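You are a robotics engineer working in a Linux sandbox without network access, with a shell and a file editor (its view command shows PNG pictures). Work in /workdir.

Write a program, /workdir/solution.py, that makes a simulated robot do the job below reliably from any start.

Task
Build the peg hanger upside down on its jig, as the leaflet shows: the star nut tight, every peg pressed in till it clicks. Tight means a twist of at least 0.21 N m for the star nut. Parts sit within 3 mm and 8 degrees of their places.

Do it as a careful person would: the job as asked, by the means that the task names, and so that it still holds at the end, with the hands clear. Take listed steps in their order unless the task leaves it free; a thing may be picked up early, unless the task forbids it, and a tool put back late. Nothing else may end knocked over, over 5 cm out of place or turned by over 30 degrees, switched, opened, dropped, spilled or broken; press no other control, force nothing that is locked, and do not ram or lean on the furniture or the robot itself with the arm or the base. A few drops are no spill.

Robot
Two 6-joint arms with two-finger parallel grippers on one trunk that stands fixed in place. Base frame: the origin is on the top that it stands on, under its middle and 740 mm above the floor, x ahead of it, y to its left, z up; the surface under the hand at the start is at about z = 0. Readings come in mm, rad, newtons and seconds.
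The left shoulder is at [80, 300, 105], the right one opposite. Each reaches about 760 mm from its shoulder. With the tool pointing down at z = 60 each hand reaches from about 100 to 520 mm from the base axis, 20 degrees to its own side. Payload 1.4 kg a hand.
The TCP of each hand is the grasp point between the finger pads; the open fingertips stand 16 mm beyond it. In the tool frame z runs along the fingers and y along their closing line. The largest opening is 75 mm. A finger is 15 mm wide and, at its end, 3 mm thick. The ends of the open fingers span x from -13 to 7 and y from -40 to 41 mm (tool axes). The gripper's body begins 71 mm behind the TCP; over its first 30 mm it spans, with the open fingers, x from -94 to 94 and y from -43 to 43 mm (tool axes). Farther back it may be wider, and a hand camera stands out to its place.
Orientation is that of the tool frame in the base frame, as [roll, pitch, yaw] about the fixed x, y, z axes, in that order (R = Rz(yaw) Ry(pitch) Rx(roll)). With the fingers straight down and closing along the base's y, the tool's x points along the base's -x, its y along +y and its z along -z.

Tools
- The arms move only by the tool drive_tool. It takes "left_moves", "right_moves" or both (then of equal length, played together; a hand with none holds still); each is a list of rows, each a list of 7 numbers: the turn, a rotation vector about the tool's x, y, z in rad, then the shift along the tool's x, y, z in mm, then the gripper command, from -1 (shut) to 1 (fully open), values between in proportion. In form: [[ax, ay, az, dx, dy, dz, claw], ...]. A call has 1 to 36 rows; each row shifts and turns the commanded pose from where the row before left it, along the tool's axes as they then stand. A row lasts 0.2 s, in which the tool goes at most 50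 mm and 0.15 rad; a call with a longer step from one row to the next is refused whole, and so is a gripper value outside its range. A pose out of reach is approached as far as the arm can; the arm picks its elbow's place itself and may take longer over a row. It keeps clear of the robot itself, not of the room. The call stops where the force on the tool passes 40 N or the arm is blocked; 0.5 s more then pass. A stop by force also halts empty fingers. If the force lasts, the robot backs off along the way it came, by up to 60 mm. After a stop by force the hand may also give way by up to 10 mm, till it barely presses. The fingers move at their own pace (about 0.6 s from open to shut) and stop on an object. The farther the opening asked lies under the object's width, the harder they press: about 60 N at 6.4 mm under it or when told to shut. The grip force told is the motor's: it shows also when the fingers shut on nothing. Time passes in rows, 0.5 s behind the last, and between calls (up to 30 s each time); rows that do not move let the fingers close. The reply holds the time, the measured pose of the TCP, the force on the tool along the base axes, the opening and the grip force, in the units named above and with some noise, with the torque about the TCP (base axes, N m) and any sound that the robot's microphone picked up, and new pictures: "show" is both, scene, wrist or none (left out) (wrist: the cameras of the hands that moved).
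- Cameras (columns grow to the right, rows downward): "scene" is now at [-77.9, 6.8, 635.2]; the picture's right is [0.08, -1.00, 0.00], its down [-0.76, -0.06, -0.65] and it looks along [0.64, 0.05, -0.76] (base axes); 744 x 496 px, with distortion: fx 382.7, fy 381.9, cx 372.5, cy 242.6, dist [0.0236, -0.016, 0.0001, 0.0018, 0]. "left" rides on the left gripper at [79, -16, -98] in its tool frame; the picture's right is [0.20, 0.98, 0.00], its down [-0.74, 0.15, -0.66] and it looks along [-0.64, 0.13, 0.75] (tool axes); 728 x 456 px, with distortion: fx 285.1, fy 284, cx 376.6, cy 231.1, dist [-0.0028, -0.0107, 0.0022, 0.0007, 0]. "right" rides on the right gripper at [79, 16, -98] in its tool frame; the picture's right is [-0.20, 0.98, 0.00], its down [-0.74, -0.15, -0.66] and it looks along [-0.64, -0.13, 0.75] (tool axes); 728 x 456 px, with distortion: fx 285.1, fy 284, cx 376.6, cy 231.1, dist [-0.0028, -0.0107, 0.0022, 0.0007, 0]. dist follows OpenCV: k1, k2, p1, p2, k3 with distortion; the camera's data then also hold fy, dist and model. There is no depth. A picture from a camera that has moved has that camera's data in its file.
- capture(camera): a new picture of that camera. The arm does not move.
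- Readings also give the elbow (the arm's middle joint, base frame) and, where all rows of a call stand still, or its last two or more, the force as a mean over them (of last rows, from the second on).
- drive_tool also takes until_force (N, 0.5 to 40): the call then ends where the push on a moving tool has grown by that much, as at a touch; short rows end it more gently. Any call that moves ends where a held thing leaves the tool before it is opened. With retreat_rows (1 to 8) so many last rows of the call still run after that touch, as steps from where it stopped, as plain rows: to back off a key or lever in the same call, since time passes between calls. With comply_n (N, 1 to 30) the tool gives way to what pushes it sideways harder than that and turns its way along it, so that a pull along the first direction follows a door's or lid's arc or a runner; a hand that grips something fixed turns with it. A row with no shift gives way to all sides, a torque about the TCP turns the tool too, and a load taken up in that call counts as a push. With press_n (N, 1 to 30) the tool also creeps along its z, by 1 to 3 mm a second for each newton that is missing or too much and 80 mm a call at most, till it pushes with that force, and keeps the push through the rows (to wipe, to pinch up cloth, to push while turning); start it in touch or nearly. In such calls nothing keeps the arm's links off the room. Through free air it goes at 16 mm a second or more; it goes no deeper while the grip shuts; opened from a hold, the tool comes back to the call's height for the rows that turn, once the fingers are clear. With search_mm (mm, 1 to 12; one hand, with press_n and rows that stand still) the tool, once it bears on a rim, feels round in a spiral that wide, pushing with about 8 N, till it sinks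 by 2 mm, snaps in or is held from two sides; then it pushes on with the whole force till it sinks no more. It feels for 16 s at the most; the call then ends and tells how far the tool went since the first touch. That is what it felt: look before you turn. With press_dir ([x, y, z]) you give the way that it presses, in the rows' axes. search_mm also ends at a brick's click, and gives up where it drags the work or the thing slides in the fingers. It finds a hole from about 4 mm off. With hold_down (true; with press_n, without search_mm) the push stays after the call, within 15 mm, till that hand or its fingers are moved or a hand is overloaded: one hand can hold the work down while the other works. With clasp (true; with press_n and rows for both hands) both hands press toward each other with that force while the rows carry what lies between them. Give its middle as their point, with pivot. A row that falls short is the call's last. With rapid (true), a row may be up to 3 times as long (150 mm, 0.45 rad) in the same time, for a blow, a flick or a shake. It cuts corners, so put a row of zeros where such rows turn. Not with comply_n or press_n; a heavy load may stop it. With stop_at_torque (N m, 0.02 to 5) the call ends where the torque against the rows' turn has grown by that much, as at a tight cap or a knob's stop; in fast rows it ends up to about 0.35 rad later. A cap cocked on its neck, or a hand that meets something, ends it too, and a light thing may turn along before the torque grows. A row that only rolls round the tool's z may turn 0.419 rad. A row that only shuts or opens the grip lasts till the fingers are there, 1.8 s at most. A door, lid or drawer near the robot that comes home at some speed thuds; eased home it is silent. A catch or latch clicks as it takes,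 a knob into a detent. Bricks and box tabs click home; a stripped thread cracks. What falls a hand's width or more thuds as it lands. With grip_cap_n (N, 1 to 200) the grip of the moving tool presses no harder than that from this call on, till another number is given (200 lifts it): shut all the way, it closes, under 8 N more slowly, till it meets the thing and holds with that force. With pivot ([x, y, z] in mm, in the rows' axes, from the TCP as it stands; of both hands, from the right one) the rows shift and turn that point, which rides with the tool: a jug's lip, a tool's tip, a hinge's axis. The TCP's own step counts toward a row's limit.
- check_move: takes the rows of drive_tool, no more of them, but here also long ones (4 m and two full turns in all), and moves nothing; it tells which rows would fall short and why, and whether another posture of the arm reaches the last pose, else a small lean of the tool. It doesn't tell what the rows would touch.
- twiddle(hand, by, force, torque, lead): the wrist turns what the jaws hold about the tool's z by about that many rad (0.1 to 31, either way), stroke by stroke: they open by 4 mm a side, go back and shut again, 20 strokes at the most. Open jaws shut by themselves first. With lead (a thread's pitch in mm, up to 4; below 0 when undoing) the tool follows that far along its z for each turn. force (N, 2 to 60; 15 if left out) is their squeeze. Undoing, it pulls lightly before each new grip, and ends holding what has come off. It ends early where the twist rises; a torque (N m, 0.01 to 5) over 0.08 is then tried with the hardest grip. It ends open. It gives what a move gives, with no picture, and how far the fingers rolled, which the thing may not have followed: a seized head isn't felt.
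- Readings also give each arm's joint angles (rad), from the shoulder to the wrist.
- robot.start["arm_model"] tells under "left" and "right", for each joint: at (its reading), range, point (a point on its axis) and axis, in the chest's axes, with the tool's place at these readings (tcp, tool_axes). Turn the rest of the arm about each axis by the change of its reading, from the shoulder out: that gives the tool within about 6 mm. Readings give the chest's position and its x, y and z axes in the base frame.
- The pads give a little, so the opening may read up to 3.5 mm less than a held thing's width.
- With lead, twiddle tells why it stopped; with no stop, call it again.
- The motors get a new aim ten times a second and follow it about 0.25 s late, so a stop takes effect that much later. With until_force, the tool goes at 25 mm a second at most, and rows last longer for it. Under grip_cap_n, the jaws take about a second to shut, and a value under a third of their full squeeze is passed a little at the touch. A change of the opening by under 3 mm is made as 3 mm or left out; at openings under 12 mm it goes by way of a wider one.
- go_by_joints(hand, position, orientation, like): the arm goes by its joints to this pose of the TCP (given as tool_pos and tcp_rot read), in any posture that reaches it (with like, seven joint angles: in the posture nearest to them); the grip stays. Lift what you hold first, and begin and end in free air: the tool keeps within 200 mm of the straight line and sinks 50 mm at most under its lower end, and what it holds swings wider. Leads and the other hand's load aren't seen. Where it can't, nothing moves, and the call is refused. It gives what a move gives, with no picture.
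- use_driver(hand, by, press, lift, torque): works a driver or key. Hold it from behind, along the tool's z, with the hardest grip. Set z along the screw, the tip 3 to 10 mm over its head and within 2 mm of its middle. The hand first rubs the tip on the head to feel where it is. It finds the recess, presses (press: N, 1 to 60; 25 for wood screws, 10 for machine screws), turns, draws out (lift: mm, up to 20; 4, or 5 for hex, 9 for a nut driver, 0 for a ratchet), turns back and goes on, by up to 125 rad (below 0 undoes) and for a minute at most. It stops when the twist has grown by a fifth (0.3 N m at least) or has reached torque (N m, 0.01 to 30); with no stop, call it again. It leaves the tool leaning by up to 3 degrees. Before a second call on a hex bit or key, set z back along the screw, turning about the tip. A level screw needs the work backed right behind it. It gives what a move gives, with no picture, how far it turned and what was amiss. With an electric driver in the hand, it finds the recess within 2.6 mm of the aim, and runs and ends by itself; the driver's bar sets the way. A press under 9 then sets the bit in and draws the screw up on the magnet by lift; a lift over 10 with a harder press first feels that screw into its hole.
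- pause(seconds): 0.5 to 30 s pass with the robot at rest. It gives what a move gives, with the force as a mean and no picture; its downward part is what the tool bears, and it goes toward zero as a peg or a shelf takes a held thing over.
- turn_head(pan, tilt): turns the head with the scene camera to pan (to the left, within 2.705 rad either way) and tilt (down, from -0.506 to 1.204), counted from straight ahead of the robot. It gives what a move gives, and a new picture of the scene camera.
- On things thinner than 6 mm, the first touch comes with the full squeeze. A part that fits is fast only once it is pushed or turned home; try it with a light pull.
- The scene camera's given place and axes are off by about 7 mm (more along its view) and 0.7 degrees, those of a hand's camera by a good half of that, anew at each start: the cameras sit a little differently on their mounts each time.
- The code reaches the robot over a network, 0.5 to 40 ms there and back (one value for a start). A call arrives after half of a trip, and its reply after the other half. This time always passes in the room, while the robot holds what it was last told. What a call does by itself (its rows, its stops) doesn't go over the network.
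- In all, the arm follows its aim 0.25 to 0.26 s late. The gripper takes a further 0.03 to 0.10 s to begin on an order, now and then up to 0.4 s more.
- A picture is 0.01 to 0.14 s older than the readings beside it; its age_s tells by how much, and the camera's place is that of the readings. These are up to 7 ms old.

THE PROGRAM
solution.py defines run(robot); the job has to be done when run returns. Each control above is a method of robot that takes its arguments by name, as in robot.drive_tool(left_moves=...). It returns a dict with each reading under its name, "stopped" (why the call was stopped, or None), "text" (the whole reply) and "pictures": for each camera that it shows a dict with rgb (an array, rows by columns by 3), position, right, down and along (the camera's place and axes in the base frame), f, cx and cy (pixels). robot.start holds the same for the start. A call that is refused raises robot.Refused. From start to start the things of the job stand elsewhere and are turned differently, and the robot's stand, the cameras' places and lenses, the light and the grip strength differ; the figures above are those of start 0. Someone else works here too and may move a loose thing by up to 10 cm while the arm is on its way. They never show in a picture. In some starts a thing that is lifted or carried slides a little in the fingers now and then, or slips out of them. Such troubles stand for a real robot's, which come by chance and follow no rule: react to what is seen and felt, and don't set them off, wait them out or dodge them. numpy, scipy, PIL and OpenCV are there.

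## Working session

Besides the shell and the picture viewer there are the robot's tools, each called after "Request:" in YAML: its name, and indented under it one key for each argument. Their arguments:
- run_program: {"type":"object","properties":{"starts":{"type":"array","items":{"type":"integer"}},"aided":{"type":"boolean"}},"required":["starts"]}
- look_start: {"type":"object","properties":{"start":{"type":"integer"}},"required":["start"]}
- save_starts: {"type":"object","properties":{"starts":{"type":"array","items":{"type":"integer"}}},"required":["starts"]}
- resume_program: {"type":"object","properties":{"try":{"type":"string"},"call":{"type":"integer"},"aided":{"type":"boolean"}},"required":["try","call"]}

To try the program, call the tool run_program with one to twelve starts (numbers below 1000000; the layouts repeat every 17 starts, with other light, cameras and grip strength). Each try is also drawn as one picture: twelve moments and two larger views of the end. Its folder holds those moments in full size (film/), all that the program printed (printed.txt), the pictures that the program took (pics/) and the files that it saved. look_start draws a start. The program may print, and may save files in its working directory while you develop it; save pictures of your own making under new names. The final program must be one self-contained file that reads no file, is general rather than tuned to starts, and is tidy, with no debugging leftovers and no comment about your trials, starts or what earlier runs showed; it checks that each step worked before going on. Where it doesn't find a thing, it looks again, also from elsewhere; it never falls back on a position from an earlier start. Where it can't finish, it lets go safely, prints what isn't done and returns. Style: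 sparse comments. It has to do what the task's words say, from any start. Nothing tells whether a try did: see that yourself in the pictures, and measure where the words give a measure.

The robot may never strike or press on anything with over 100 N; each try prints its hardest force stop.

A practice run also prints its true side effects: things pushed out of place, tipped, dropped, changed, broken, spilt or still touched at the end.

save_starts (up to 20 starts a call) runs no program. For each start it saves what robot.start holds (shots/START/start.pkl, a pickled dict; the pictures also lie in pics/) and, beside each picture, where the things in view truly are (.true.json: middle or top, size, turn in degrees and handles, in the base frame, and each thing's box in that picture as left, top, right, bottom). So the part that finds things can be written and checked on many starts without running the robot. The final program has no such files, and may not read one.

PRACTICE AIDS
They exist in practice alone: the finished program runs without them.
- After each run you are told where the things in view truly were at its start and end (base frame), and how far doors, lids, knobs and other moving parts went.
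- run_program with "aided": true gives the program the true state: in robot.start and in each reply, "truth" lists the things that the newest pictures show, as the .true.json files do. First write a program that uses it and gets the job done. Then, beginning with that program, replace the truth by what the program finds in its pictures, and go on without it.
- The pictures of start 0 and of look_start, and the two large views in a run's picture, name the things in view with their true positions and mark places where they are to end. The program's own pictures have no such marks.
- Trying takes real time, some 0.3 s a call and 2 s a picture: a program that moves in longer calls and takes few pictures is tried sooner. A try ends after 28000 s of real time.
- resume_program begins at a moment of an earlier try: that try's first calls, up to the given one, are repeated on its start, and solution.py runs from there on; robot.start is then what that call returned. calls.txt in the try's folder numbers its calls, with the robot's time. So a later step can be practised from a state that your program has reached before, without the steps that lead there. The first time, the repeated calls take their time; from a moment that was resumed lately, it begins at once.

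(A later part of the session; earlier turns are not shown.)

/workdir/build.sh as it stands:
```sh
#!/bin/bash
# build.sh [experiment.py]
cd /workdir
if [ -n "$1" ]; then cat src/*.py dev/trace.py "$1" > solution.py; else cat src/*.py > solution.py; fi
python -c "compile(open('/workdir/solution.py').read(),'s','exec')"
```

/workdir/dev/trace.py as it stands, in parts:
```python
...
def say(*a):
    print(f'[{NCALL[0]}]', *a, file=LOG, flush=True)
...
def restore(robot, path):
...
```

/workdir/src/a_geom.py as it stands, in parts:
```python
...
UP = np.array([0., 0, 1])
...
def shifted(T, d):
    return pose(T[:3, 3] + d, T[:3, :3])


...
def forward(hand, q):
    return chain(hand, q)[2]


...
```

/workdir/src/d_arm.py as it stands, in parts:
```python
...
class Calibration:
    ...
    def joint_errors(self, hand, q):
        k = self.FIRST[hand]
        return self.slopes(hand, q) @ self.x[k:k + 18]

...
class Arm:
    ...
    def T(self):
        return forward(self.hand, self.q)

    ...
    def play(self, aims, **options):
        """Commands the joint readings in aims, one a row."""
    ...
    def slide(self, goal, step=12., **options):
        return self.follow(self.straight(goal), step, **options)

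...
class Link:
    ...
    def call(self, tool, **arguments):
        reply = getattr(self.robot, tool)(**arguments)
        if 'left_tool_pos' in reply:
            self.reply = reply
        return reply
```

```bash
cd /workdir; cat src/g_job.py; cat dev/trace.py; cat dev/e1.py; cat dev/vu.py
```

```text
# ---------------------------------------------------------------- the job

class Job(Bench):
    def seats(self, kind):
        """The free seats for a kind of part, each as the list of poses in which the part may sit there."""
        if kind == 'bar':
            seats = [[self.hub @ T @ upright(PIN_AT, 0, PLATE_Z)] for T in QUARTERS]
        elif kind in SOCKET_AT:
            seats = [[bar.T @ upright(SOCKET_AT[kind], 0, SOCKET_TOP, yaw) for yaw in (0, np.pi)]
                     for bar in self.all('bar', 'placed')]
        else:
            z = PLATE_Z + BAR_TOP + dict(disc=0, nut=DISC_TOP, green=DISC_TOP + NUT_TOP)[kind]
            seats = [[self.hub @ upright(0, 0, z, yaw * DEG) for yaw in range(0, 360, 90 if kind == 'green' else 20)]]
        return [seat for seat in seats if all(norm((t.T - seat[0])[:2, 3]) > 12 for t in self.all(kind, 'placed'))]

    def seat_near(self, kind, T):
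        """The seat's pose that is most like T."""
        return min(itertools.chain(*self.seats(kind)), key=lambda S: norm(offset(S, T) * [1, 1, 1, 20, 20, 20]))

    def inspect(self, part):
        """Looks at a loose part from near by."""
        target = apply(part.T, part.shape.middle)
        for distance, swing in ((185, 0), (170, .7), (170, -.7)):
            (_, q), arm = min([(viewpoint(arm, target, Obstacles(self.standing()), distance, swing), arm)
                               for arm in self.arms], key=lambda entry: entry[0][0])
            self.take_turn(arm)
            arm.open(Arm.WIDEST)
            self.go(arm, q)
            self.look(arm)
            if part.checked:
                return
        raise Trouble(f'cannot make out the {part.kind}')

    def see_again(self, arm, part):
        body = self.look(arm)[1].get(part)
        if body is None or not body.found(25):
            part.state = 'lost'
            raise Trouble(f'the {part.kind} is not where it was')

    def find_again(self, part):
        for arm in self.arms:
            self.park(arm)
        for view in self.scene_views():
            self.align_scene(view)
            for found in self.spot(view, part.kind, 1, self.hub[:3, 3], 600):
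                part.T, part.state, part.checked = found.T, 'loose', False
                return
        raise Trouble(f'cannot find the {part.kind}')

    def fetch(self, kind):
        for _ in range(3):
            try:
                for part in self.all(kind, 'lost'):
                    self.find_again(part)
                parts, seats = self.all(kind, 'loose'), self.seats(kind)
                for part in parts:
                    if not part.checked:
                        self.inspect(part)
                _, (part, j, arm, grasp) = plan_step(self.arms, parts, seats, self.standing(*parts))
                self.pick(arm, part, grasp)
                return arm, grasp, self.seats(kind)[j]
            except Trouble:
                pass

    def pick(self, arm, part, grasp):
        self.take_turn(arm)
        arm.open(grasp.opening)

        def over(height):
            goal = part.T @ grasp.T
            return arm.lifted(inverse(arm.hand, goal), goal[2, 3] + height)
        self.go(arm, over(85))
        self.see_again(arm, part)
        arm.follow([over(85), over(clear_above(part.kind))], 20)
        self.see_again(arm, part)
        goal = part.T @ grasp.T
        arm.follow([over(clear_above(part.kind)), over(16), over(5)], 10)
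        arm.settle(shifted(goal, UP * 5), 1.)
        arm.slide(goal, 4)
        arm.settle(goal, .7)
        hold = inv(arm.T) @ part.T
        arm.shut()
        if abs(arm.gap - grasp.width + 1.5) > 4:
            raise Trouble(f'missed the {part.kind}')
        arm.held, arm.hold, part.state = part, hold, 'held'
        start = arm.T
        arm.slide(shifted(start, UP * (STEM + 4)), 5) if part.kind in PEG_HEIGHT else None
        arm.follow([arm.lifted(arm.q, start[2, 3] + 45)], 15)
        self.look(arm, [1.5, 1.5, 1.5, .03, .05, .03])

    def tool_for(self, arm, T, height=0.):
        return shifted(T, UP * height) @ inv(arm.hold)

    def bring_over(self, arm, seat):
        """Brings the held part just over its seat; returns the seat's pose as last seen."""
        kind = arm.held.kind
        ways = Options([arm], kind, [seat], ENTRY[kind] + 9, self.standing(), [held_grasp(arm)]).costs(0, ())
        if not ways:
            raise Trouble(f'cannot reach the seat of the {kind}')
        T = next(iter(ways.values()))[1]
        near = inverse(arm.hand, self.tool_for(arm, T, ENTRY[kind] + 9))
        self.go(arm, arm.lifted(near, forward(arm.hand, near)[2, 3] + 25))
        self.look(arm)
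        T = self.seat_near(kind, T)
        arm.slide(self.tool_for(arm, T, ENTRY[kind] + 9), 8)
        arm.slide(self.tool_for(arm, T, ENTRY[kind] + 4), 4)
        for _ in range(4):
            self.look(arm)
            T = self.seat_near(kind, T)
            goal, point = self.tool_for(arm, T, ENTRY[kind] + 2.5), apply(arm.hold, UP * -STEM * (kind in PEG_HEIGHT))
            if norm((apply(arm.T, point) - apply(goal, point))[:2]) < .35 and norm(offset(arm.T, goal)[3:]) < .015:
                break
            arm.settle(goal, .25, point)
        return T


def held_grasp(arm):
    grasp = Grasp(np.zeros(3), 0, 0, arm.gap + 1.5)
    grasp.T = inv(arm.hold)
    return grasp


# ======== development harness (not part of the final program) ========
import pickle, time, os, traceback
np.set_printoptions(suppress=True, linewidth=200, precision=1, floatmode='fixed')
LOG = open('trace.txt', 'w'); LOOKS = []; CALLS = []; T0 = time.time(); NCALL = [0]
def say(*a):
    print(f'[{NCALL[0]}]', *a, file=LOG, flush=True)
def _wrap(cls, name, before=None, after=None):
    f = getattr(cls, name)
    def g(self, *a, **k):
        if before: before(self, *a, **k)
        r = f(self, *a, **k)
        if after: after(self, r, *a, **k)
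        return r
    setattr(cls, name, g)
_call = Link.call
def _traced(self, tool, **kw):
    r = _call(self, tool, **kw); NCALL[0] += 1
    CALLS.append((tool, kw, {k: v for k, v in r.items() if k != 'pictures'}))
    extra = [l for l in r['text'].split('\n') if l and not re.match(r'(left|right)_|t:|chest|head|(left|right) joints', l)]
    if (extra and tool not in ('capture', 'turn_head')) or r['stopped']: say('   ', tool, r['stopped'], extra)
    return r
Link.call = _traced
def _after_look(self, r, arm, *a, **k):
    view, bodies = r
    say(f'look#{len(LOOKS)}', arm.hand[0], 'cam', offset(view.expected, view.T) * [1, 1, 1, 57, 57, 57],
        ' '.join(f"{t.kind[:2]}{'*' if b.held else ''}:{b.support:.2f}/{b.seen:.0f}" for t, b in bodies.items() if b.seen > 8))
    if arm.held in bodies:
        b = bodies[arm.held]; M = arm.mount
        A, B = M @ b.expected, M @ b.T
        say('      hold moved (tool axes)', B[:3, 3] - A[:3, 3], rotvec(B[:3, :3] @ A[:3, :3].T) * 57, 'part at', (inv(self.hub) @ arm.T @ arm.hold)[:3, 3], rotvec((inv(self.hub) @ arm.T @ arm.hold)[:3, :3]) * 57.3)
    LOOKS.append(dict(n=NCALL[0], hand=arm.hand, rgb=view.rgb.astype(np.uint8), K=view.K, dist=view.dist, T=view.T, expected=view.expected, spread=view.spread, hidden=np.packbits(view.hidden),
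        bodies=[(t.kind, t.state, b.T, b.expected, b.slack, b.held, b.support, b.seen) for t, b in bodies.items()], mount=arm.mount, gap=arm.gap, hub=self.hub))
_wrap(Bench, 'look', after=_after_look)
def _after_settle(self, r, goal, tol, point=(0, 0, 0), **k):
    say('   settle', r, 'miss', apply(self.T, point) - apply(goal, point), 'lag', (self.aim - self.reading) * 1000)
_wrap(Arm, 'settle', after=_after_settle)
_wrap(Arm, 'shut', after=lambda s, r, *a, **k: say('   shut', s.gap, r[s.hand + '_grasp_force']))
def _cal(s, r, arm):
    k = Calibration.FIRST[arm.hand]; x = s.calibration.x
    say('calibrated', arm.hand, x[k:k + 6] * 57.3, x[k + 18:k + 24] * [1, 1, 1, 57, 57, 57], 'hub', s.hub[:2, 3], yaw_of(s.hub) * 57.3)
_wrap(Bench, 'calibrate', after=_cal)
_wrap(Bench, 'survey', after=lambda s, r: say('survey', [(t.kind, t.T[:2, 3].round().tolist(), round(yaw_of(t.T) * 57.3)) for t in s.things]))
_wrap(Job, 'pick', before=lambda s, arm, part, g: say('PICK', arm.hand, part.kind, part.T[:3, 3], 'lean', round(g.lean * 57.3), 'at', g.T[:3, 3], 'heading', round(yaw_of(pose(R=g.T[:3, :3] @ FLIP)) * 57.3), f'real {time.time() - T0:.0f}'))
_init = Trouble.__init__
def _trouble(self, *a): say('TROUBLE', *a); _init(self, *a)
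Trouble.__init__ = _trouble
def checkpoint(job, name):
    ix = lambda t: None if t is None else job.things.index(t)
    state = dict(things=[{k: v for k, v in vars(t).items() if k != 'shape'} for t in job.things], cal=vars(job.calibration), calibrated=job.calibrated,
        arms=[dict(aim=a.aim, claw=a.claw, camera_seat=a.camera_seat, hold=a.hold, held=ix(a.held)) for a in job.arms], n=NCALL[0],
        rest={k: v for k, v in vars(job).items() if isinstance(v, (int, float, str, bool, np.ndarray))})
    pickle.dump(state, open(f'cp_{name}_{NCALL[0]}.pkl', 'wb')); say('CHECKPOINT', name)
def restore(robot, path):
    state = pickle.load(open('/workdir/runs/' + path, 'rb'))
    class Fake: start = {**robot.start, **{k: v for k, v in pickle.load(open('/workdir/shots/0/start.pkl', 'rb')).items() if k not in robot.start or k == 'pictures'}}
    job = Job(Fake); job.link.robot = robot
    for d in state['things']:
        t = Thing(d['kind'], d['T']); vars(t).update(d); job.things.append(t)
    vars(job.calibration).update(state['cal']); job.calibrated = state['calibrated']; vars(job).update(state['rest'])
    for a, d in zip(job.arms, state['arms']):
        vars(a).update(d); a.held = None if d['held'] is None else job.things[d['held']]
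    NCALL[0] = state['n']
    job.link.call('pause', seconds=0.5)
    return job
def status(job, arm, label=''):
    r = job.link.reply; h = arm.hand
    P = inv(job.hub) @ arm.T @ (arm.hold if arm.held else np.eye(4))
    say('  ', label, 't', r['t'], 'at', P[:3, 3], rotvec(P[:3, :3]) * 57.3, 'lag', (arm.aim - arm.reading) * 1000, 'F', r.get(h + '_mean force', r[h + '_force']), 'M', r[h + '_moment'], 'gap', arm.gap)
def run(robot):
    try:
        experiment(robot)
    except Exception:
        say(traceback.format_exc()); print(traceback.format_exc()[-1200:])
    finally:
        pickle.dump(LOOKS, open('looks.pkl', 'wb')); pickle.dump(CALLS, open('calls.pkl', 'wb')); say(f'real {time.time() - T0:.0f}')
def experiment(robot):
    job = Job(robot); job.find_jig()
    for arm in job.arms: job.park(arm)
    job.survey()
    for n in range(4):
        arm, grasp, seat = job.fetch('bar'); part = arm.held
        T = job.bring_over(arm, seat)
        checkpoint(job, 'over')
        for h in (12, 10, 8, 6, 4, 2, 0, -2, -4):
            arm.slide(job.tool_for(arm, T, h), 3); status(job, arm, h)
            if h in (8, -4) and n < 2: job.look(arm)
        arm.slide(job.tool_for(arm, T, 0), 3); status(job, arm)
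        arm.open(grasp.opening); part.T = arm.T @ arm.hold; arm.held = None; part.state = 'placed'
        arm.follow([arm.lifted(arm.q, arm.T[2, 3] + 50)], 10)
        job.look(arm); say(offset(T, part.T) * [1, 1, 1, 57, 57, 57])
    checkpoint(job, 'bars')
import pickle,time,json,sys,glob,os
for f in sorted(glob.glob('/workdir/src/*.py')): exec(compile(open(f).read(),f,'exec'))
np.set_printoptions(suppress=True, linewidth=170, precision=2)
def load(run): return pickle.load(open(f'/workdir/runs/{run}/log.pkl','rb'))
def shot(s): return pickle.load(open(f'/workdir/shots/{s}/start.pkl','rb'))
def truth(s):
    T={}
    for f in glob.glob(f'/workdir/shots/{s}/pics/*.true.json'):
        for t in json.load(open(f))['things']: T[(t['name'],tuple(t['centre']))]=t
    return list(T.values())
def draw(view,bodies,sc=3,box=None,rot=True,blockers=(),gamma=.75):
    im=cv2.resize((255*(view.rgb/255)**gamma).astype(np.uint8)[...,::-1],None,fx=sc,fy=sc,interpolation=cv2.INTER_CUBIC)
    pts=[]
    if len(bodies): solids=solids_seen(view,[*bodies,*blockers])
    for b in bodies:
        idx=visible_edges(view,b,solids)[0]
        uv=view.pixels(apply(b.in_camera(view),b.shape.points[idx])); pts.append(uv)
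        for u,v in (uv+.5)*sc-.5: cv2.circle(im,(int(u*16),int(v*16)),14,(255,0,255),-1,cv2.LINE_AA,4)
    if box is not None:
        p=np.vstack([pts[i] for i in box])
        if len(p):
            lo=np.maximum(p.min(0)-15,0)*sc; hi=(p.max(0)+15)*sc
            im=im[int(lo[1]):int(hi[1]),int(lo[0]):int(hi[0])]
    return im[::-1,::-1].copy() if rot else im
def mont(ims,out,cols,W=None):
    if W: ims=[cv2.resize(i,None,fx=min(W/i.shape[1],W*.75/i.shape[0]),fy=min(W/i.shape[1],W*.75/i.shape[0]),interpolation=cv2.INTER_AREA) for i in ims]
    H=max(i.shape[0] for i in ims); W=max(i.shape[1] for i in ims)
    ims=[cv2.copyMakeBorder(i,0,H-i.shape[0],0,W-i.shape[1],0) for i in ims]
    while len(ims)%cols: ims.append(np.zeros_like(ims[0]))
    cv2.imwrite(out,np.vstack([np.hstack(ims[i:i+cols]) for i in range(0,len(ims),cols)]))
```

View /workdir/start0/pics/000_scene.png

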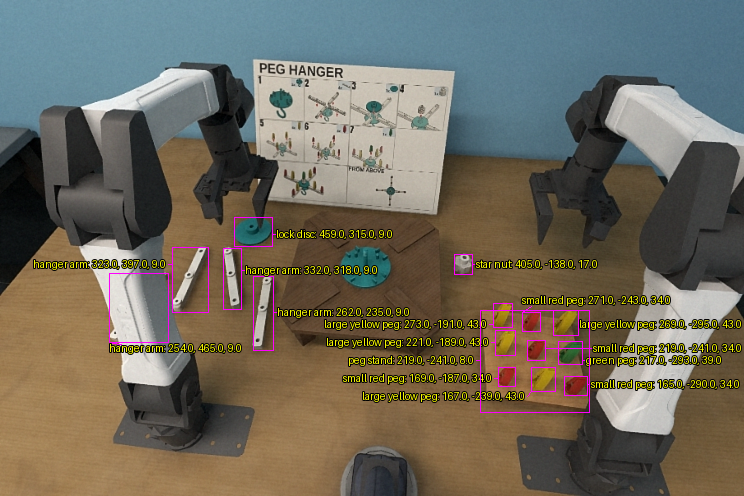

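```bash
cd /workdir; ls runs runs/007_start0 runs/007_start0/film; cat runs/007_start0/trace.txt | cut -c1-220 | head -170
```

```text
runs:
002_start16
003_start0
004_start0
005_start0
006_start0
007_start0

runs/007_start0:
calls.pkl
calls.txt
cp_over_114.pkl
cp_over_160.pkl
cp_over_57.pkl
film
film.png
looks.pkl
pics
printed.txt
solution.py
trace.txt

runs/007_start0/film:
00_0s.png
01_9s.png
02_21s.png
03_39s.png
04_57s.png
05_68s.png
06_86s.png
07_97s.png
08_114s.png
09_136s.png
10_152s.png
11_174s.png
[4] survey [('hub', [322.0, 53.0], 44), ('jig', [322.0, 53.0], 44), ('leaflet', [560.0, 122.0], -2), ('stand', [216.0, -236.0], 88), ('yellow', [267.0, -290.0], 88), ('yellow', [165.0, -234.0], 88), ('yellow', [270.0, -1
[11] calibrated left [-0.3 -0.1  0.1 -2.7  0.2 -0.7] [-2.6 -2.8  5.1  0.4 -0.1  0.2] hub [330.9  48.6] 44.966065903740564
[14] look#0 l cam [ 1.6 -1.7 -1.6 -0.1 -0.5 -0.4] ba:0.85/285 ba:0.85/207 di:0.81/127 ba:0.83/235
[17] look#1 l cam [-0.1  0.7 -0.1 -0.2 -0.2 -0.2] hu:0.75/224 ji:0.73/159 ba:0.86/180 ba:0.86/148 ba:0.86/159 di:0.80/18 ba:0.82/100
[17] PICK left bar [399.7 397.8  -0.0] lean 10 at [38.0 -0.0 18.5] heading 180 real 24
[20] look#2 l cam [-0.7  0.0 -0.2  0.1 -0.1 -0.2] ba:0.85/150 ba:0.85/196 ba:0.87/60 di:0.82/131 ba:0.85/122
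[22] look#3 l cam [-0.3  0.0 -0.1  0.0 -0.1 -0.1] ba:0.78/176 ba:0.86/237 ba:0.87/65 di:0.84/132 ba:0.86/167
[24]    settle True miss [-0.3 -0.2 -0.4] lag [-0.3  7.7 -5.3 -2.9 -1.8  2.0]
[30]    settle False miss [0.6 0.0 1.1] lag [ 0.0  7.1 -3.8  5.6  0.1  2.2]
[31]    shut 15.1 59.8
[32]     drive_tool stopped in row 4 (left hand): the held thing left the tool; the commanded pose is now the measured one ['stopped in row 4 (left hand): the held thing left the tool; the commanded pose is now the measu
[32] TROUBLE the left arm was stopped on its way
[32] PICK left bar [288.4 292.9  -0.1] lean 15 at [33.5  0.0 18.8] heading 0 real 36
[35] look#4 l cam [-1.1  0.2 -0.3  0.2 -0.1 -0.5] ji:0.75/39 ba:0.84/94 ba:0.75/83 di:0.79/100 ba:0.87/186 ba*:0.05/241
[35]       hold moved (tool axes) [0.5 0.0 0.1] [ 0.2 -1.0  0.4] part at [210.3 176.7  87.7] [ -6.9   2.2 159.2]
[37] look#5 l cam [-0.3  0.2 -0.0 -0.0 -0.1 -0.2] ba:0.83/32 ba:0.88/117 di:0.85/50 ba:0.87/167 ba*:0.20/206
[37]       hold moved (tool axes) [ 0.9 -0.9  1.6] [-0.2  1.9 -0.3] part at [207.7 175.8  40.6] [ -6.8   2.0 158.9]
[40]    settle True miss [-0.1 -0.2 -0.0] lag [ 2.7 -2.1 -7.0  5.2 -4.1  1.1]
[43]    settle True miss [0.1 0.2 0.5] lag [ 2.4 -5.3 -1.6 -0.4 -5.9  1.9]
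[44]    shut 15.1 59.9
[46] look#6 l cam [ 0.0 -0.2  0.0  0.1  0.0 -0.0] ba:0.87/131 di:0.87/105 ba:0.86/171 ba*:0.86/163
[46]       hold moved (tool axes) [ 1.5 -0.0 -0.8] [ 0.3  0.3 -0.3] part at [140.6 204.4  43.1] [ -0.3   0.1 -20.5]
[48] look#7 l cam [ 1.2 -0.3  0.3  0.1  0.1  0.4] hu:0.71/284 ji:0.75/107 st:0.83/33 ye:0.73/45 ye:0.78/57 ye:0.78/60 re:0.41/36 re:0.78/28 gr:0.66/18 nu:0.90/21 ba*:0.87/160
[48]       hold moved (tool axes) [ 0.1 -0.0 -0.1] [-0.1  0.0  0.1] part at [  1.6 -25.5 140.2] [  0.7  -1.0 -89.9]
[51] look#8 l cam [-0.0  0.1  0.1 -0.0  0.1  0.1] hu:0.67/349 ji:0.82/103 st:0.82/16 ye:0.83/24 ye:0.84/58 ye:0.78/40 re:0.36/34 re:0.81/12 ba*:0.87/149
[51]       hold moved (tool axes) [-0.0 -0.0  0.0] [ 0.0  0.0 -0.0] part at [ -0.9 -25.9 105.9] [  0.6   0.3 -90.0]
[56]    settle False miss [-0.1  0.1 -0.1] lag [ 0.8 -5.6  5.8 -4.7 -3.0 -4.4]
[57] look#9 l cam [ 0.3 -0.1  0.3  0.1  0.0 -0.0] hu:0.66/346 ji:0.83/102 st:0.82/16 ye:0.73/32 ye:0.83/55 ye:0.38/48 re:0.40/28 re:0.86/14 ba*:0.86/155
[57]       hold moved (tool axes) [0.0 0.0 0.0] [ 0.1 -0.0  0.0] part at [  0.3 -26.8 107.2] [  0.3  -0.1 -90.0]
[57] CHECKPOINT over
[58]    12 t 71.8 at [  1.1 -26.4 103.5] [  0.3   0.2 -89.8] lag [-2.4 -2.9 -1.8 -0.5 -1.3 -0.4] F [7.6, -7.1, 3.6] M [0.13, 0.04, 0.07] gap 15.0
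[59]    10 t 72.6 at [ -0.8 -26.1 100.7] [  0.5   0.2 -90.1] lag [ 3.3 -2.6 -5.8  1.3 -3.5 -1.0] F [2.3, -1.1, 1.3] M [0.1, 0.09, -0.06] gap 15.0
[60]    8 t 73.3 at [  0.3 -26.3  98.7] [  0.5   0.2 -90.0] lag [ 0.6 -4.2 -3.2  0.3 -3.3 -0.4] F [2.1, -1.1, 0.7] M [0.03, 0.05, 0.01] gap 15.0
[61] look#10 l cam [-0.0  0.2  0.5  0.0 -0.0  0.0] hu:0.65/369 ji:0.66/95 st:0.82/14 ye:0.80/25 ye:0.79/56 ye:0.83/28 re:0.32/17 re:0.84/10 ba*:0.87/141
[61]       hold moved (tool axes) [-0.0  0.0  0.0] [-0.2  0.0  0.0] part at [  0.2 -26.8  98.6] [  0.6   0.1 -90.0]
[62]    6 t 74.3 at [ -0.8 -26.6  96.7] [  0.6   0.2 -90.0] lag [ 4.3 -7.2  1.6 -3.1 -6.4 -2.4] F [4.6, -2.7, 3.0] M [0.04, 0.09, -0.05] gap 15.0
[63]    4 t 75.1 at [ -0.1 -26.8  94.7] [  0.6   0.1 -90.0] lag [ 2.6 -5.7 -0.9 -0.1 -6.0 -0.8] F [2.7, -2.7, 0.4] M [0.01, 0.02, 0.02] gap 15.0
[64]    2 t 75.8 at [  0.5 -27.3  94.1] [  0.2  -0.2 -90.0] lag [ 1.3 -0.5 -2.9  3.7 -5.8 -0.5] F [4.0, -3.4, 1.5] M [0.02, 0.04, 0.03] gap 15.0
[65]    0 t 76.5 at [  0.3 -27.6  94.2] [ -0.0  -0.4 -90.0] lag [ 1.3  3.6 -0.6  2.3 -4.9 -0.5] F [8.0, -7.9, 4.4] M [0.07, 0.11, -0.02] gap 15.0
[66]    -2 t 77.3 at [ -0.3 -27.4  93.4] [  0.0  -0.4 -90.0] lag [ 2.9  2.6  5.7 -4.0 -5.1 -1.2] F [1.8, -3.0, 2.8] M [0.01, 0.01, 0.02] gap 15.0
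[67]    -4 t 78.0 at [ -0.3 -27.4  93.5] [ -0.2  -0.7 -90.0] lag [ 3.3  9.3  3.8 -2.8 -6.1 -1.5] F [3.1, -2.1, 5.2] M [0.14, 0.14, 0.0] gap 15.0
[68] look#11 l cam [ 0.6  0.2  0.0 -0.0  0.1 -0.0] hu:0.66/376 ji:0.69/97 st:0.81/13 ye:0.78/23 ye:0.81/51 ye:0.83/13 re:0.28/24 re:0.80/9 ba*:0.87/137
[68]       hold moved (tool axes) [-0.0  0.0  0.0] [-0.2  0.0  0.0] part at [  0.2 -27.5  93.7] [ -0.1  -0.9 -89.9]
[69]     t 79.2 at [  0.5 -27.4  93.6] [  0.0  -0.5 -90.0] lag [ 1.6  5.9 -6.5  6.7 -6.4 -0.4] F [-3.9, 3.1, -2.2] M [-0.03, -0.04, 0.04] gap 15.0
[72] look#12 l cam [ 0.1 -0.2  0.5  0.0  0.2  0.0] hu:0.71/236 ji:0.63/119 st:0.83/33 ye:0.71/46 ye:0.83/56 ye:0.79/68 re:0.49/27 re:0.76/38 ba:0.84/212 nu:0.83/27
[72] [-0.1 -0.1  0.7  0.2 -0.0  0.2]
[72] PICK left bar [214.4 225.8  -0.0] lean 10 at [34.0  0.0 18.5] heading 0 real 73
[75] look#13 l cam [-0.0  0.8  0.1  0.0 -0.2 -0.1] hu:0.71/158 ji:0.74/122 ba:0.86/204 di:0.83/78 ba:0.87/148
[77] look#14 l cam [-0.4  0.3  0.2  0.0 -0.0 -0.1] hu:0.65/53 ji:0.66/95 ba:0.81/224 di:0.84/66 ba:0.87/126
[80]    settle True miss [ 0.5  0.2 -0.1] lag [ 7.8 -3.2 -5.9  0.1 -0.2 -3.2]
[83]    settle True miss [-0.2  0.2  0.0] lag [ 7.3 -4.3 -4.5  1.6 -6.7 -8.7]
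[84]    shut 15.0 60.1
[86] look#15 l cam [ 0.2 -0.3 -0.0 -0.0 -0.0  0.0] hu:0.70/54 ji:0.71/116 di:0.85/30 ba:0.87/132 ba*:0.88/163
[86]       hold moved (tool axes) [ 0.1  0.2 -0.7] [ 0.2  0.1 -0.0] part at [ 39.6 209.9  43.1] [  0.1   0.5 -36.9]
[88] look#16 l cam [-1.3 -0.2  0.1 -0.2  0.2  0.1] hu:0.68/257 ji:0.73/116 ba:0.92/70 di:0.75/18 ba*:0.85/166
[88]       hold moved (tool axes) [ 0.1 -0.0 -0.2] [ 0.1  0.1 -0.1] part at [ 26.1   0.6 139.0] [-3.9 -0.8  0.0]
[91] look#17 l cam [-0.5 -0.4 -0.2 -0.1  0.0  0.1] hu:0.66/267 ji:0.56/105 ba:0.86/146 ba*:0.86/163
[91]       hold moved (tool axes) [ 0.0 -0.0 -0.0] [ 0.1  0.0 -0.1] part at [ 26.2   0.1 111.3] [-0.3 -0.1  0.1]
[96]    settle False miss [-0.8  1.2 -1.6] lag [ 2.3 -2.0 -5.0  1.1  0.6 -2.6]
[97] look#18 l cam [-0.3 -0.2 -0.4 -0.0  0.0 -0.0] hu:0.66/268 ji:0.82/90 ba:0.85/153 ba*:0.86/162
[97]       hold moved (tool axes) [-0.0 -0.0  0.0] [ 0.1 -0.0 -0.0] part at [ 27.0   1.2 106.1] [ 0.1 -0.1 -0.0]
[102]    settle False miss [-2.3  0.5 -2.2] lag [ 1.4 -6.5 -1.7  9.6  1.8 -5.1]
[103] look#19 l cam [-0.6  0.7  0.5 -0.0  0.1 -0.1] hu:0.66/270 ji:0.81/90 ba:0.84/159 ba*:0.86/161
[103]       hold moved (tool axes) [-0.0 -0.0  0.1] [ 0.0 -0.0 -0.0] part at [ 26.5   1.7 105.5] [ 0.5  0.0 -0.1]
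[108]    settle False miss [-0.7  0.7 -2.4] lag [  1.2   5.2 -12.3   4.4   2.1  -6.3]
[109] look#20 l cam [ 0.2 -0.3 -0.4  0.0 -0.0  0.1] hu:0.66/271 ji:0.83/90 ba:0.84/162 ba*:0.86/161
[109]       hold moved (tool axes) [-0.0  0.0  0.0] [ 0.0 -0.0  0.0] part at [ 26.5   1.2 105.2] [0.4 0.1 0.1]
[114]    settle False miss [-0.8  0.9 -1.8] lag [ 2.7 -2.2 -5.9  1.6 -3.6 -7.3]
[114] CHECKPOINT over
[115]    12 t 122.2 at [ 25.2   0.3 102.7] [ 0.2  0.1 -0.1] lag [ 4.1 -0.2 -8.9  5.1  0.4 -3.3] F [-3.0, 2.8, -2.4] M [0.01, 0.02, -0.04] gap 15.0
[116]    10 t 122.9 at [ 26.5   0.7 101.1] [0.2 0.1 0.1] lag [ 0.5  0.2 -7.9  4.0  0.4 -1.7] F [2.0, -1.3, 1.1] M [0.06, 0.02, -0.01] gap 15.0
[117]    8 t 123.7 at [26.7  0.5 99.0] [0.2 0.1 0.1] lag [ 0.1 -0.9 -6.7  4.0  0.4 -1.3] F [2.0, -1.4, 0.9] M [0.04, 0.02, 0.02] gap 15.0
[118] look#21 l cam [ 0.1 -0.3 -0.1 -0.1 -0.0  0.0] hu:0.65/288 ji:0.82/84 ba:0.83/172 ba*:0.86/152
[118]       hold moved (tool axes) [-0.0  0.0  0.1] [-0.1 -0.0  0.0] part at [26.6  0.6 98.9] [0.3 0.0 0.0]
[119]    6 t 124.5 at [26.9  0.8 96.8] [ 0.3 -0.0  0.0] lag [ 0.3 -1.0 -7.4  3.4 -1.2 -1.0] F [1.7, -1.4, 0.1] M [0.03, 0.02, -0.03] gap 15.0
[120]    4 t 125.3 at [26.3  0.0 95.9] [0.2 0.0 0.0] lag [ 1.9 -3.1 -0.0 -1.1 -1.0 -2.5] F [1.5, -0.9, 0.8] M [0.0, 0.02, -0.03] gap 15.0
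[121]    2 t 126.0 at [26.6  0.8 93.6] [0.3 0.0 0.0] lag [ 0.9 -1.4 -3.7  0.0 -1.2 -1.6] F [2.1, -1.7, 2.4] M [0.04, 0.0, 0.02] gap 15.0
[122]    0 t 126.7 at [26.6  0.7 93.7] [-0.0 -0.1  0.1] lag [ 1.3  4.0 -2.7 -1.4 -2.0 -3.2] F [4.7, -3.4, 3.8] M [-0.08, 0.09, 0.02] gap 15.0
[123]    -2 t 127.5 at [26.5  0.6 93.6] [-0.2 -0.1  0.1] lag [ 1.3  6.5  1.5 -5.1 -1.3 -2.7] F [2.3, -1.9, 2.8] M [-0.04, 0.06, 0.02] gap 15.0
[124]    -4 t 128.2 at [26.8  0.7 93.6] [-0.4 -0.2  0.1] lag [ 0.5 10.8  3.5 -7.3 -1.4 -2.2] F [5.4, -3.7, 5.0] M [-0.11, 0.14, 0.07] gap 15.0
[125] look#22 l cam [ 0.0 -0.2 -0.2 -0.0 -0.1  0.0] hu:0.65/301 ji:0.75/85 ba:0.82/187 ba*:0.85/147
[125]       hold moved (tool axes) [-0.0  0.0  0.0] [-0.1  0.0  0.0] part at [26.7  0.7 93.6] [-0.3 -0.2  0.0]
[126]     t 129.3 at [26.5  0.7 93.5] [-0.2 -0.2 -0.0] lag [ 2.1  7.6 -8.1  3.9 -2.6 -1.9] F [-1.8, 0.1, -1.3] M [0.03, -0.01, 0.01] gap 15.0
[129] look#23 l cam [-0.6 -0.1  0.9 -0.1  0.2 -0.0] hu:0.69/223 ji:0.60/135 ba:0.91/68 ba:0.85/203 di:0.76/16
[129] [-0.6  0.9  0.4 -0.3 -0.1 -0.2]
[129] PICK left bar [202.4 474.3   0.5] lean 5 at [34.5  0.0 18.0] heading 0 real 121
[132] look#24 l cam [-0.4 -0.3 -0.1  0.1 -0.2 -0.2] ji:0.41/32 di:0.83/34 ba:0.86/203
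[134] look#25 l cam [-0.3 -0.2 -0.2  0.1 -0.1 -0.2] ji:0.46/9 di:0.86/20 ba:0.83/228
[137]    settle True miss [-0.3 -0.9 -0.8] lag [ 0.4  7.1 -7.7  4.8 -0.5 -4.4]
[138]    settle True miss [ 0.1 -0.3  1.0] lag [-0.9  4.7 -0.2 -1.5  3.1 -1.9]
[139]    shut 15.1 60.2
[141] look#26 l cam [-0.3 -0.0 -0.0 -0.1 -0.1 -0.1] ji:0.48/10 di:0.85/67 ba*:0.88/160
[141]       hold moved (tool axes) [ 1.9 -0.7 -1.4] [ 0.2  0.5 -0.5] part at [208.9 390.0  43.7] [ -0.0   0.5 -54.4]
[143] look#27 l cam [ 2.0  0.3 -0.5  0.4 -0.1  0.1] hu:0.71/197 ji:0.65/112 st:0.81/16 ye:0.71/40 ye:0.78/64 re:0.61/35 ba:0.87/246 nu:0.92/15 ba*:0.85/144
[143]       hold moved (tool axes) [ 0.2 -0.0 -0.6] [-0.2  0.4  0.1] part at [-24.9  -2.6 138.8] [ -0.9   6.6 179.8]
[146] look#28 l cam [ 0.6 -0.9 -0.7  0.1  0.2 -0.1] hu:0.67/235 ji:0.62/93 st:0.80/10 ye:0.52/64 ye:0.72/72 re:0.73/32 ba:0.84/222 ba*:0.85/163
[146]       hold moved (tool axes) [-0.0  0.0 -0.0] [-0.1 -0.1  0.1] part at [-27.2   0.6 109.1] [   0.2   -0.2 -180.0]
[151]    settle False miss [-0.2 -0.5 -0.1] lag [ 3.9 -8.8 -9.2  8.4 -3.4 -5.7]
[152] look#29 l cam [ 0.2 -0.0 -0.3  0.0  0.0 -0.0] hu:0.67/236 ji:0.60/94 st:0.80/11 ye:0.71/42 ye:0.71/74 re:0.70/32 ba:0.84/225 ba*:0.84/163
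[152]       hold moved (tool axes) [ 0.0  0.0 -0.0] [-0.0 -0.0  0.1] part at [-27.3  -0.4 107.6] [ -0.1   0.0 179.8]
[157]    settle False miss [-0.4  0.6 -0.4] lag [ 2.6 -9.9  1.2  3.6 -5.2 -5.3]
[158] look#30 l cam [ 0.2 -0.2  0.2  0.0  0.0 -0.1] hu:0.68/238 ji:0.61/92 st:0.79/10 ye:0.68/38 ye:0.74/72 re:0.70/32 ba:0.85/226 ba*:0.85/163
[158]       hold moved (tool axes) [-0.0  0.0  0.0] [-0.0  0.0  0.0] part at [-26.9   0.7 106.9] [   0.2    0.2 -180.0]
[159]    settle True miss [-0.1 -0.0  0.4] lag [ 3.7 -6.5 -8.1  6.2 -6.6 -3.9]
[160] look#31 l cam [ 0.1  0.2 -0.3  0.0  0.0 -0.0] hu:0.67/238 ji:0.60/95 st:0.81/11 ye:0.71/38 ye:0.74/73 re:0.67/26 ba:0.84/224 ba*:0.85/163
[160]       hold moved (tool axes) [-0.0  0.0  0.0] [-0.1  0.0 -0.0] part at [-27.0   0.0 108.2] [ -0.1   0.4 179.9]
[160] CHECKPOINT over
[161]    12 t 165.1 at [-26.9  -0.1 105.7] [   0.1   -0.6 -179.9] lag [ 0.7  5.6 -5.4  6.0 -2.4 -2.7] F [-0.3, -0.3, 0.2] M [0.02, 0.03, 0.02] gap 15.0
[162]    10 t 165.8 at [-27.2   0.5 102.5] [   0.3    0.1 -179.9] lag [ 2.1  0.4 -3.2  2.0 -2.7 -3.4] F [-1.3, 3.4, -2.1] M [-0.02, -0.02, 0.0] gap 15.0
[163]    8 t 166.6 at [-27.4   0.0 101.5] [ -0.3   0.1 180.0] lag [ 2.7  0.7  0.5 -0.1 -3.2 -2.2] F [4.2, -5.8, 2.9] M [0.09, 0.07, -0.08] gap 15.0
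[164]    6 t 167.3 at [-27.0   0.3  99.9] [   0.3    0.1 -179.9] lag [ 1.4 -0.6  3.8 -4.1 -2.8 -2.7] F [-0.3, -0.2, 2.2] M [0.0, 0.02, -0.01] gap 15.0
[165]    4 t 168.1 at [-27.1   0.5  97.6] [   0.3    0.2 -179.9] lag [ 1.5 -1.7  4.0 -5.2 -2.3 -2.6] F [-0.3, -0.5, 0.7] M [0.01, -0.02, -0.01] gap 15.0
[166]    2 t 168.8 at [-27.5   0.5  95.0] [   0.3    0.2 -179.9] lag [ 2.6 -1.9  1.9 -2.8 -2.3 -3.7] F [3.8, -5.7, 2.5] M [0.1, 0.01, 0.0] gap 15.0
[167]    0 t 169.5 at [-27.6   0.1  94.3] [   0.3    0.1 -179.9] lag [ 2.8 -1.6  6.7 -5.9 -2.7 -4.1] F [1.5, -1.6, 1.6] M [0.01, 0.05, 0.02] gap 15.0
[168]    -2 t 170.3 at [-27.1  -0.0  94.2] [   0.3   -0.1 -179.9] lag [  1.8  -0.0  12.1 -11.0  -3.2  -3.3] F [3.9, -6.3, 6.2] M [-0.14, 0.27, 0.0] gap 15.0
[169]    -4 t 171.0 at [-27.4  -0.1  94.0] [   0.1   -0.1 -179.9] lag [  1.5  -0.1  19.7 -18.0  -1.3  -2.9] F [1.3, -2.1, 2.5] M [-0.02, 0.15, 0.03] gap 15.0
[170]     t 171.9 at [-27.7   0.2  94.2] [   0.1   -0.1 -179.9] lag [ 2.4  1.0  2.9 -2.4 -1.2 -3.8] F [0.4, 0.4, 0.9] M [-0.01, 0.05, 0.0] gap 15.0
[173] look#32 l cam [ 0.7  0.0  0.3  0.1 -0.2  0.1] hu:0.73/175 ji:0.60/114 st:0.82/24 ye:0.70/46 ye:0.80/58 re:0.66/31 re:0.78/49 ba:0.86/209 nu:0.88/16 ba:0.87/226
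[173] [ 0.4 -0.0  0.8  0.1 -0.0 -0.1]
[173] Traceback (most recent call last):
  File "solution.py", line 1596, in run
    experiment(robot)
    ~~~~~~~~~~^^^^^^^
  File "solution.py", line 1606, in experiment
    arm, grasp, seat = job.fetch('bar'); part = arm.held
                       ~~~~~~~~~^^^^^^^
  File "solution.py", line 1462, in fetch
    _, (part, j, arm, grasp) = plan_step(self.arms, parts, seats, self.standing(*parts))
                               ~~~~~~~~~^^^^^^^^^^^^^^^^^^^^^^^^^^^^^^^^^^^^^^^^^^^^^^^^
  File "solution.py", line 1053, in plan_step
    kind = parts[0].kind
           ~~~~~^^^
IndexError: list index out of range

[173] real 162
```

```bash
cd /workdir; cat > dev/e2.py <<'EOF'
def experiment(robot):
    job = restore(robot, '007_start0/cp_over_57.pkl'); arm = job.arms[0]
    def st(label):
        D = arm.T[:3, 3] - forward('left', arm.aim + job.calibration.joint_errors('left', arm.aim))[:3, 3]
        say(label, 't', job.link.reply['t'], 'q-q0', (arm.reading - q0) * 1000, 'aim-q0', (arm.aim - q0) * 1000, 'lag', (arm.aim - arm.reading) * 1000, 'D', D, 'F', job.link.reply['left_force'])
    arm.slide(shifted(arm.T, UP * 30), 8); q0 = arm.aim.copy(); st('up')
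    for k in range(4): arm.play([arm.aim]); st('zero')
    for k in range(2): job.link.call('pause', seconds=1); st('pause')
    for k in range(10): arm.play([arm.aim + 0.0015]); st('plus')
    for k in range(12): arm.play([arm.aim - 0.0015]); st('minus')
    for rep in range(5):
        q0 = q0 + np.random.default_rng(rep).normal(0, .01, 6)
        arm.play([q0]); st('jump')
        arm.play([q0 + (-1) ** k * a * 1e-3 for k, a in enumerate((14, 12, 10, 8, 6.5, 5, 3.5, 2, 0))]); st('degauss')
        arm.play([q0 + (-1) ** k * a * 1e-3 for k, a in enumerate((12, 9, 7, 5, 3, 0)) for _ in range(2)]); st('degauss2')
    for rep in range(5):
        arm.play([q0 - .02]); 
        arm.play([q0 - .02 * k for k in np.linspace(1, 0, 9)]); st('ramp up')
    for rep in range(5):
        arm.play([q0 + .02]); 
        arm.play([q0 + .02 * k for k in np.linspace(1, 0, 9)]); st('ramp down')
EOF
./build.sh dev/e2.py; head -60 runs/007_start0/calls.txt | tail -8 | cut -c1-200
```

```text
53 67.8 s drive_tool
54 68.7 s drive_tool
55 69.8 s drive_tool
56 70.7 s drive_tool
57 70.8 s capture
58 71.8 s drive_tool
59 72.6 s drive_tool
60 73.3 s drive_tool
```

Request:
resume_program:
  try: "007_start0"
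  call: 57

```text
start 0: the program ran to its end; ended at 158 s after 65 calls; force stops 0; side effects: hanger arm1 is still touched; picture: runs/008_start0/film.png
truly, at the start (base frame, mm): hanger arm middle [262.0, 235.0, 9.0], turned 8.0 degrees; hanger arm middle [332.0, 318.0, 9.0], turned 25.0 degrees; hanger arm middle [323.0, 397.0, 9.0], turned -178.0 degrees; hanger arm middle [254.0, 465.0, 9.0], turned -10.0 degrees; lock disc middle [459.0, 315.0, 9.0], turned -89.0 degrees; large yellow peg middle [167.0, -239.0, 43.0], turned -92.0 degrees; small red peg middle [169.0, -187.0, 34.0], turned -92.0 degrees; large yellow peg middle [221.0, -189.0, 43.0], turned -92.0 degrees; small red peg middle [165.0, -290.0, 34.0], turned -92.0 degrees; large yellow peg middle [273.0, -191.0, 43.0], turned -92.0 degrees; small red peg middle [219.0, -241.0, 34.0], turned -92.0 degrees; large yellow peg middle [269.0, -295.0, 43.0], turned -92.0 degrees; small red peg middle [271.0, -243.0, 34.0], turned -92.0 degrees; star nut middle [405.0, -138.0, 17.0], turned -66.0 degrees; green peg middle [217.0, -293.0, 39.0], turned -92.0 degrees; peg stand middle [219.0, -241.0, 8.0], turned -92.0 degrees
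truly, at the end (base frame, mm): hanger arm middle [262.0, 235.0, 9.0], turned 8.0 degrees; hanger arm middle [391.0, -6.0, 146.0], turned -42.0 degrees; hanger arm middle [322.0, 396.0, 9.0], turned -179.0 degrees; hanger arm middle [254.0, 465.0, 9.0], turned -10.0 degrees; large yellow peg middle [167.0, -239.0, 43.0], turned -92.0 degrees; small red peg middle [169.0, -187.0, 34.0], turned -92.0 degrees; large yellow peg middle [221.0, -189.0, 43.0], turned -92.0 degrees; small red peg middle [165.0, -290.0, 34.0], turned -92.0 degrees; large yellow peg middle [273.0, -191.0, 43.0], turned -92.0 degrees; small red peg middle [219.0, -241.0, 34.0], turned -92.0 degrees; large yellow peg middle [269.0, -295.0, 43.0], turned -92.0 degrees; small red peg middle [271.0, -243.0, 34.0], turned -92.0 degrees; star nut middle [405.0, -138.0, 17.0], turned -66.0 degrees; green peg middle [217.0, -293.0, 39.0], turned -92.0 degrees; hanger hub middle [320.0, 50.0, 72.0], turned -45.0 degrees; leaflet middle [650.0, 118.0, 133.0], turned -91.0 degrees
```

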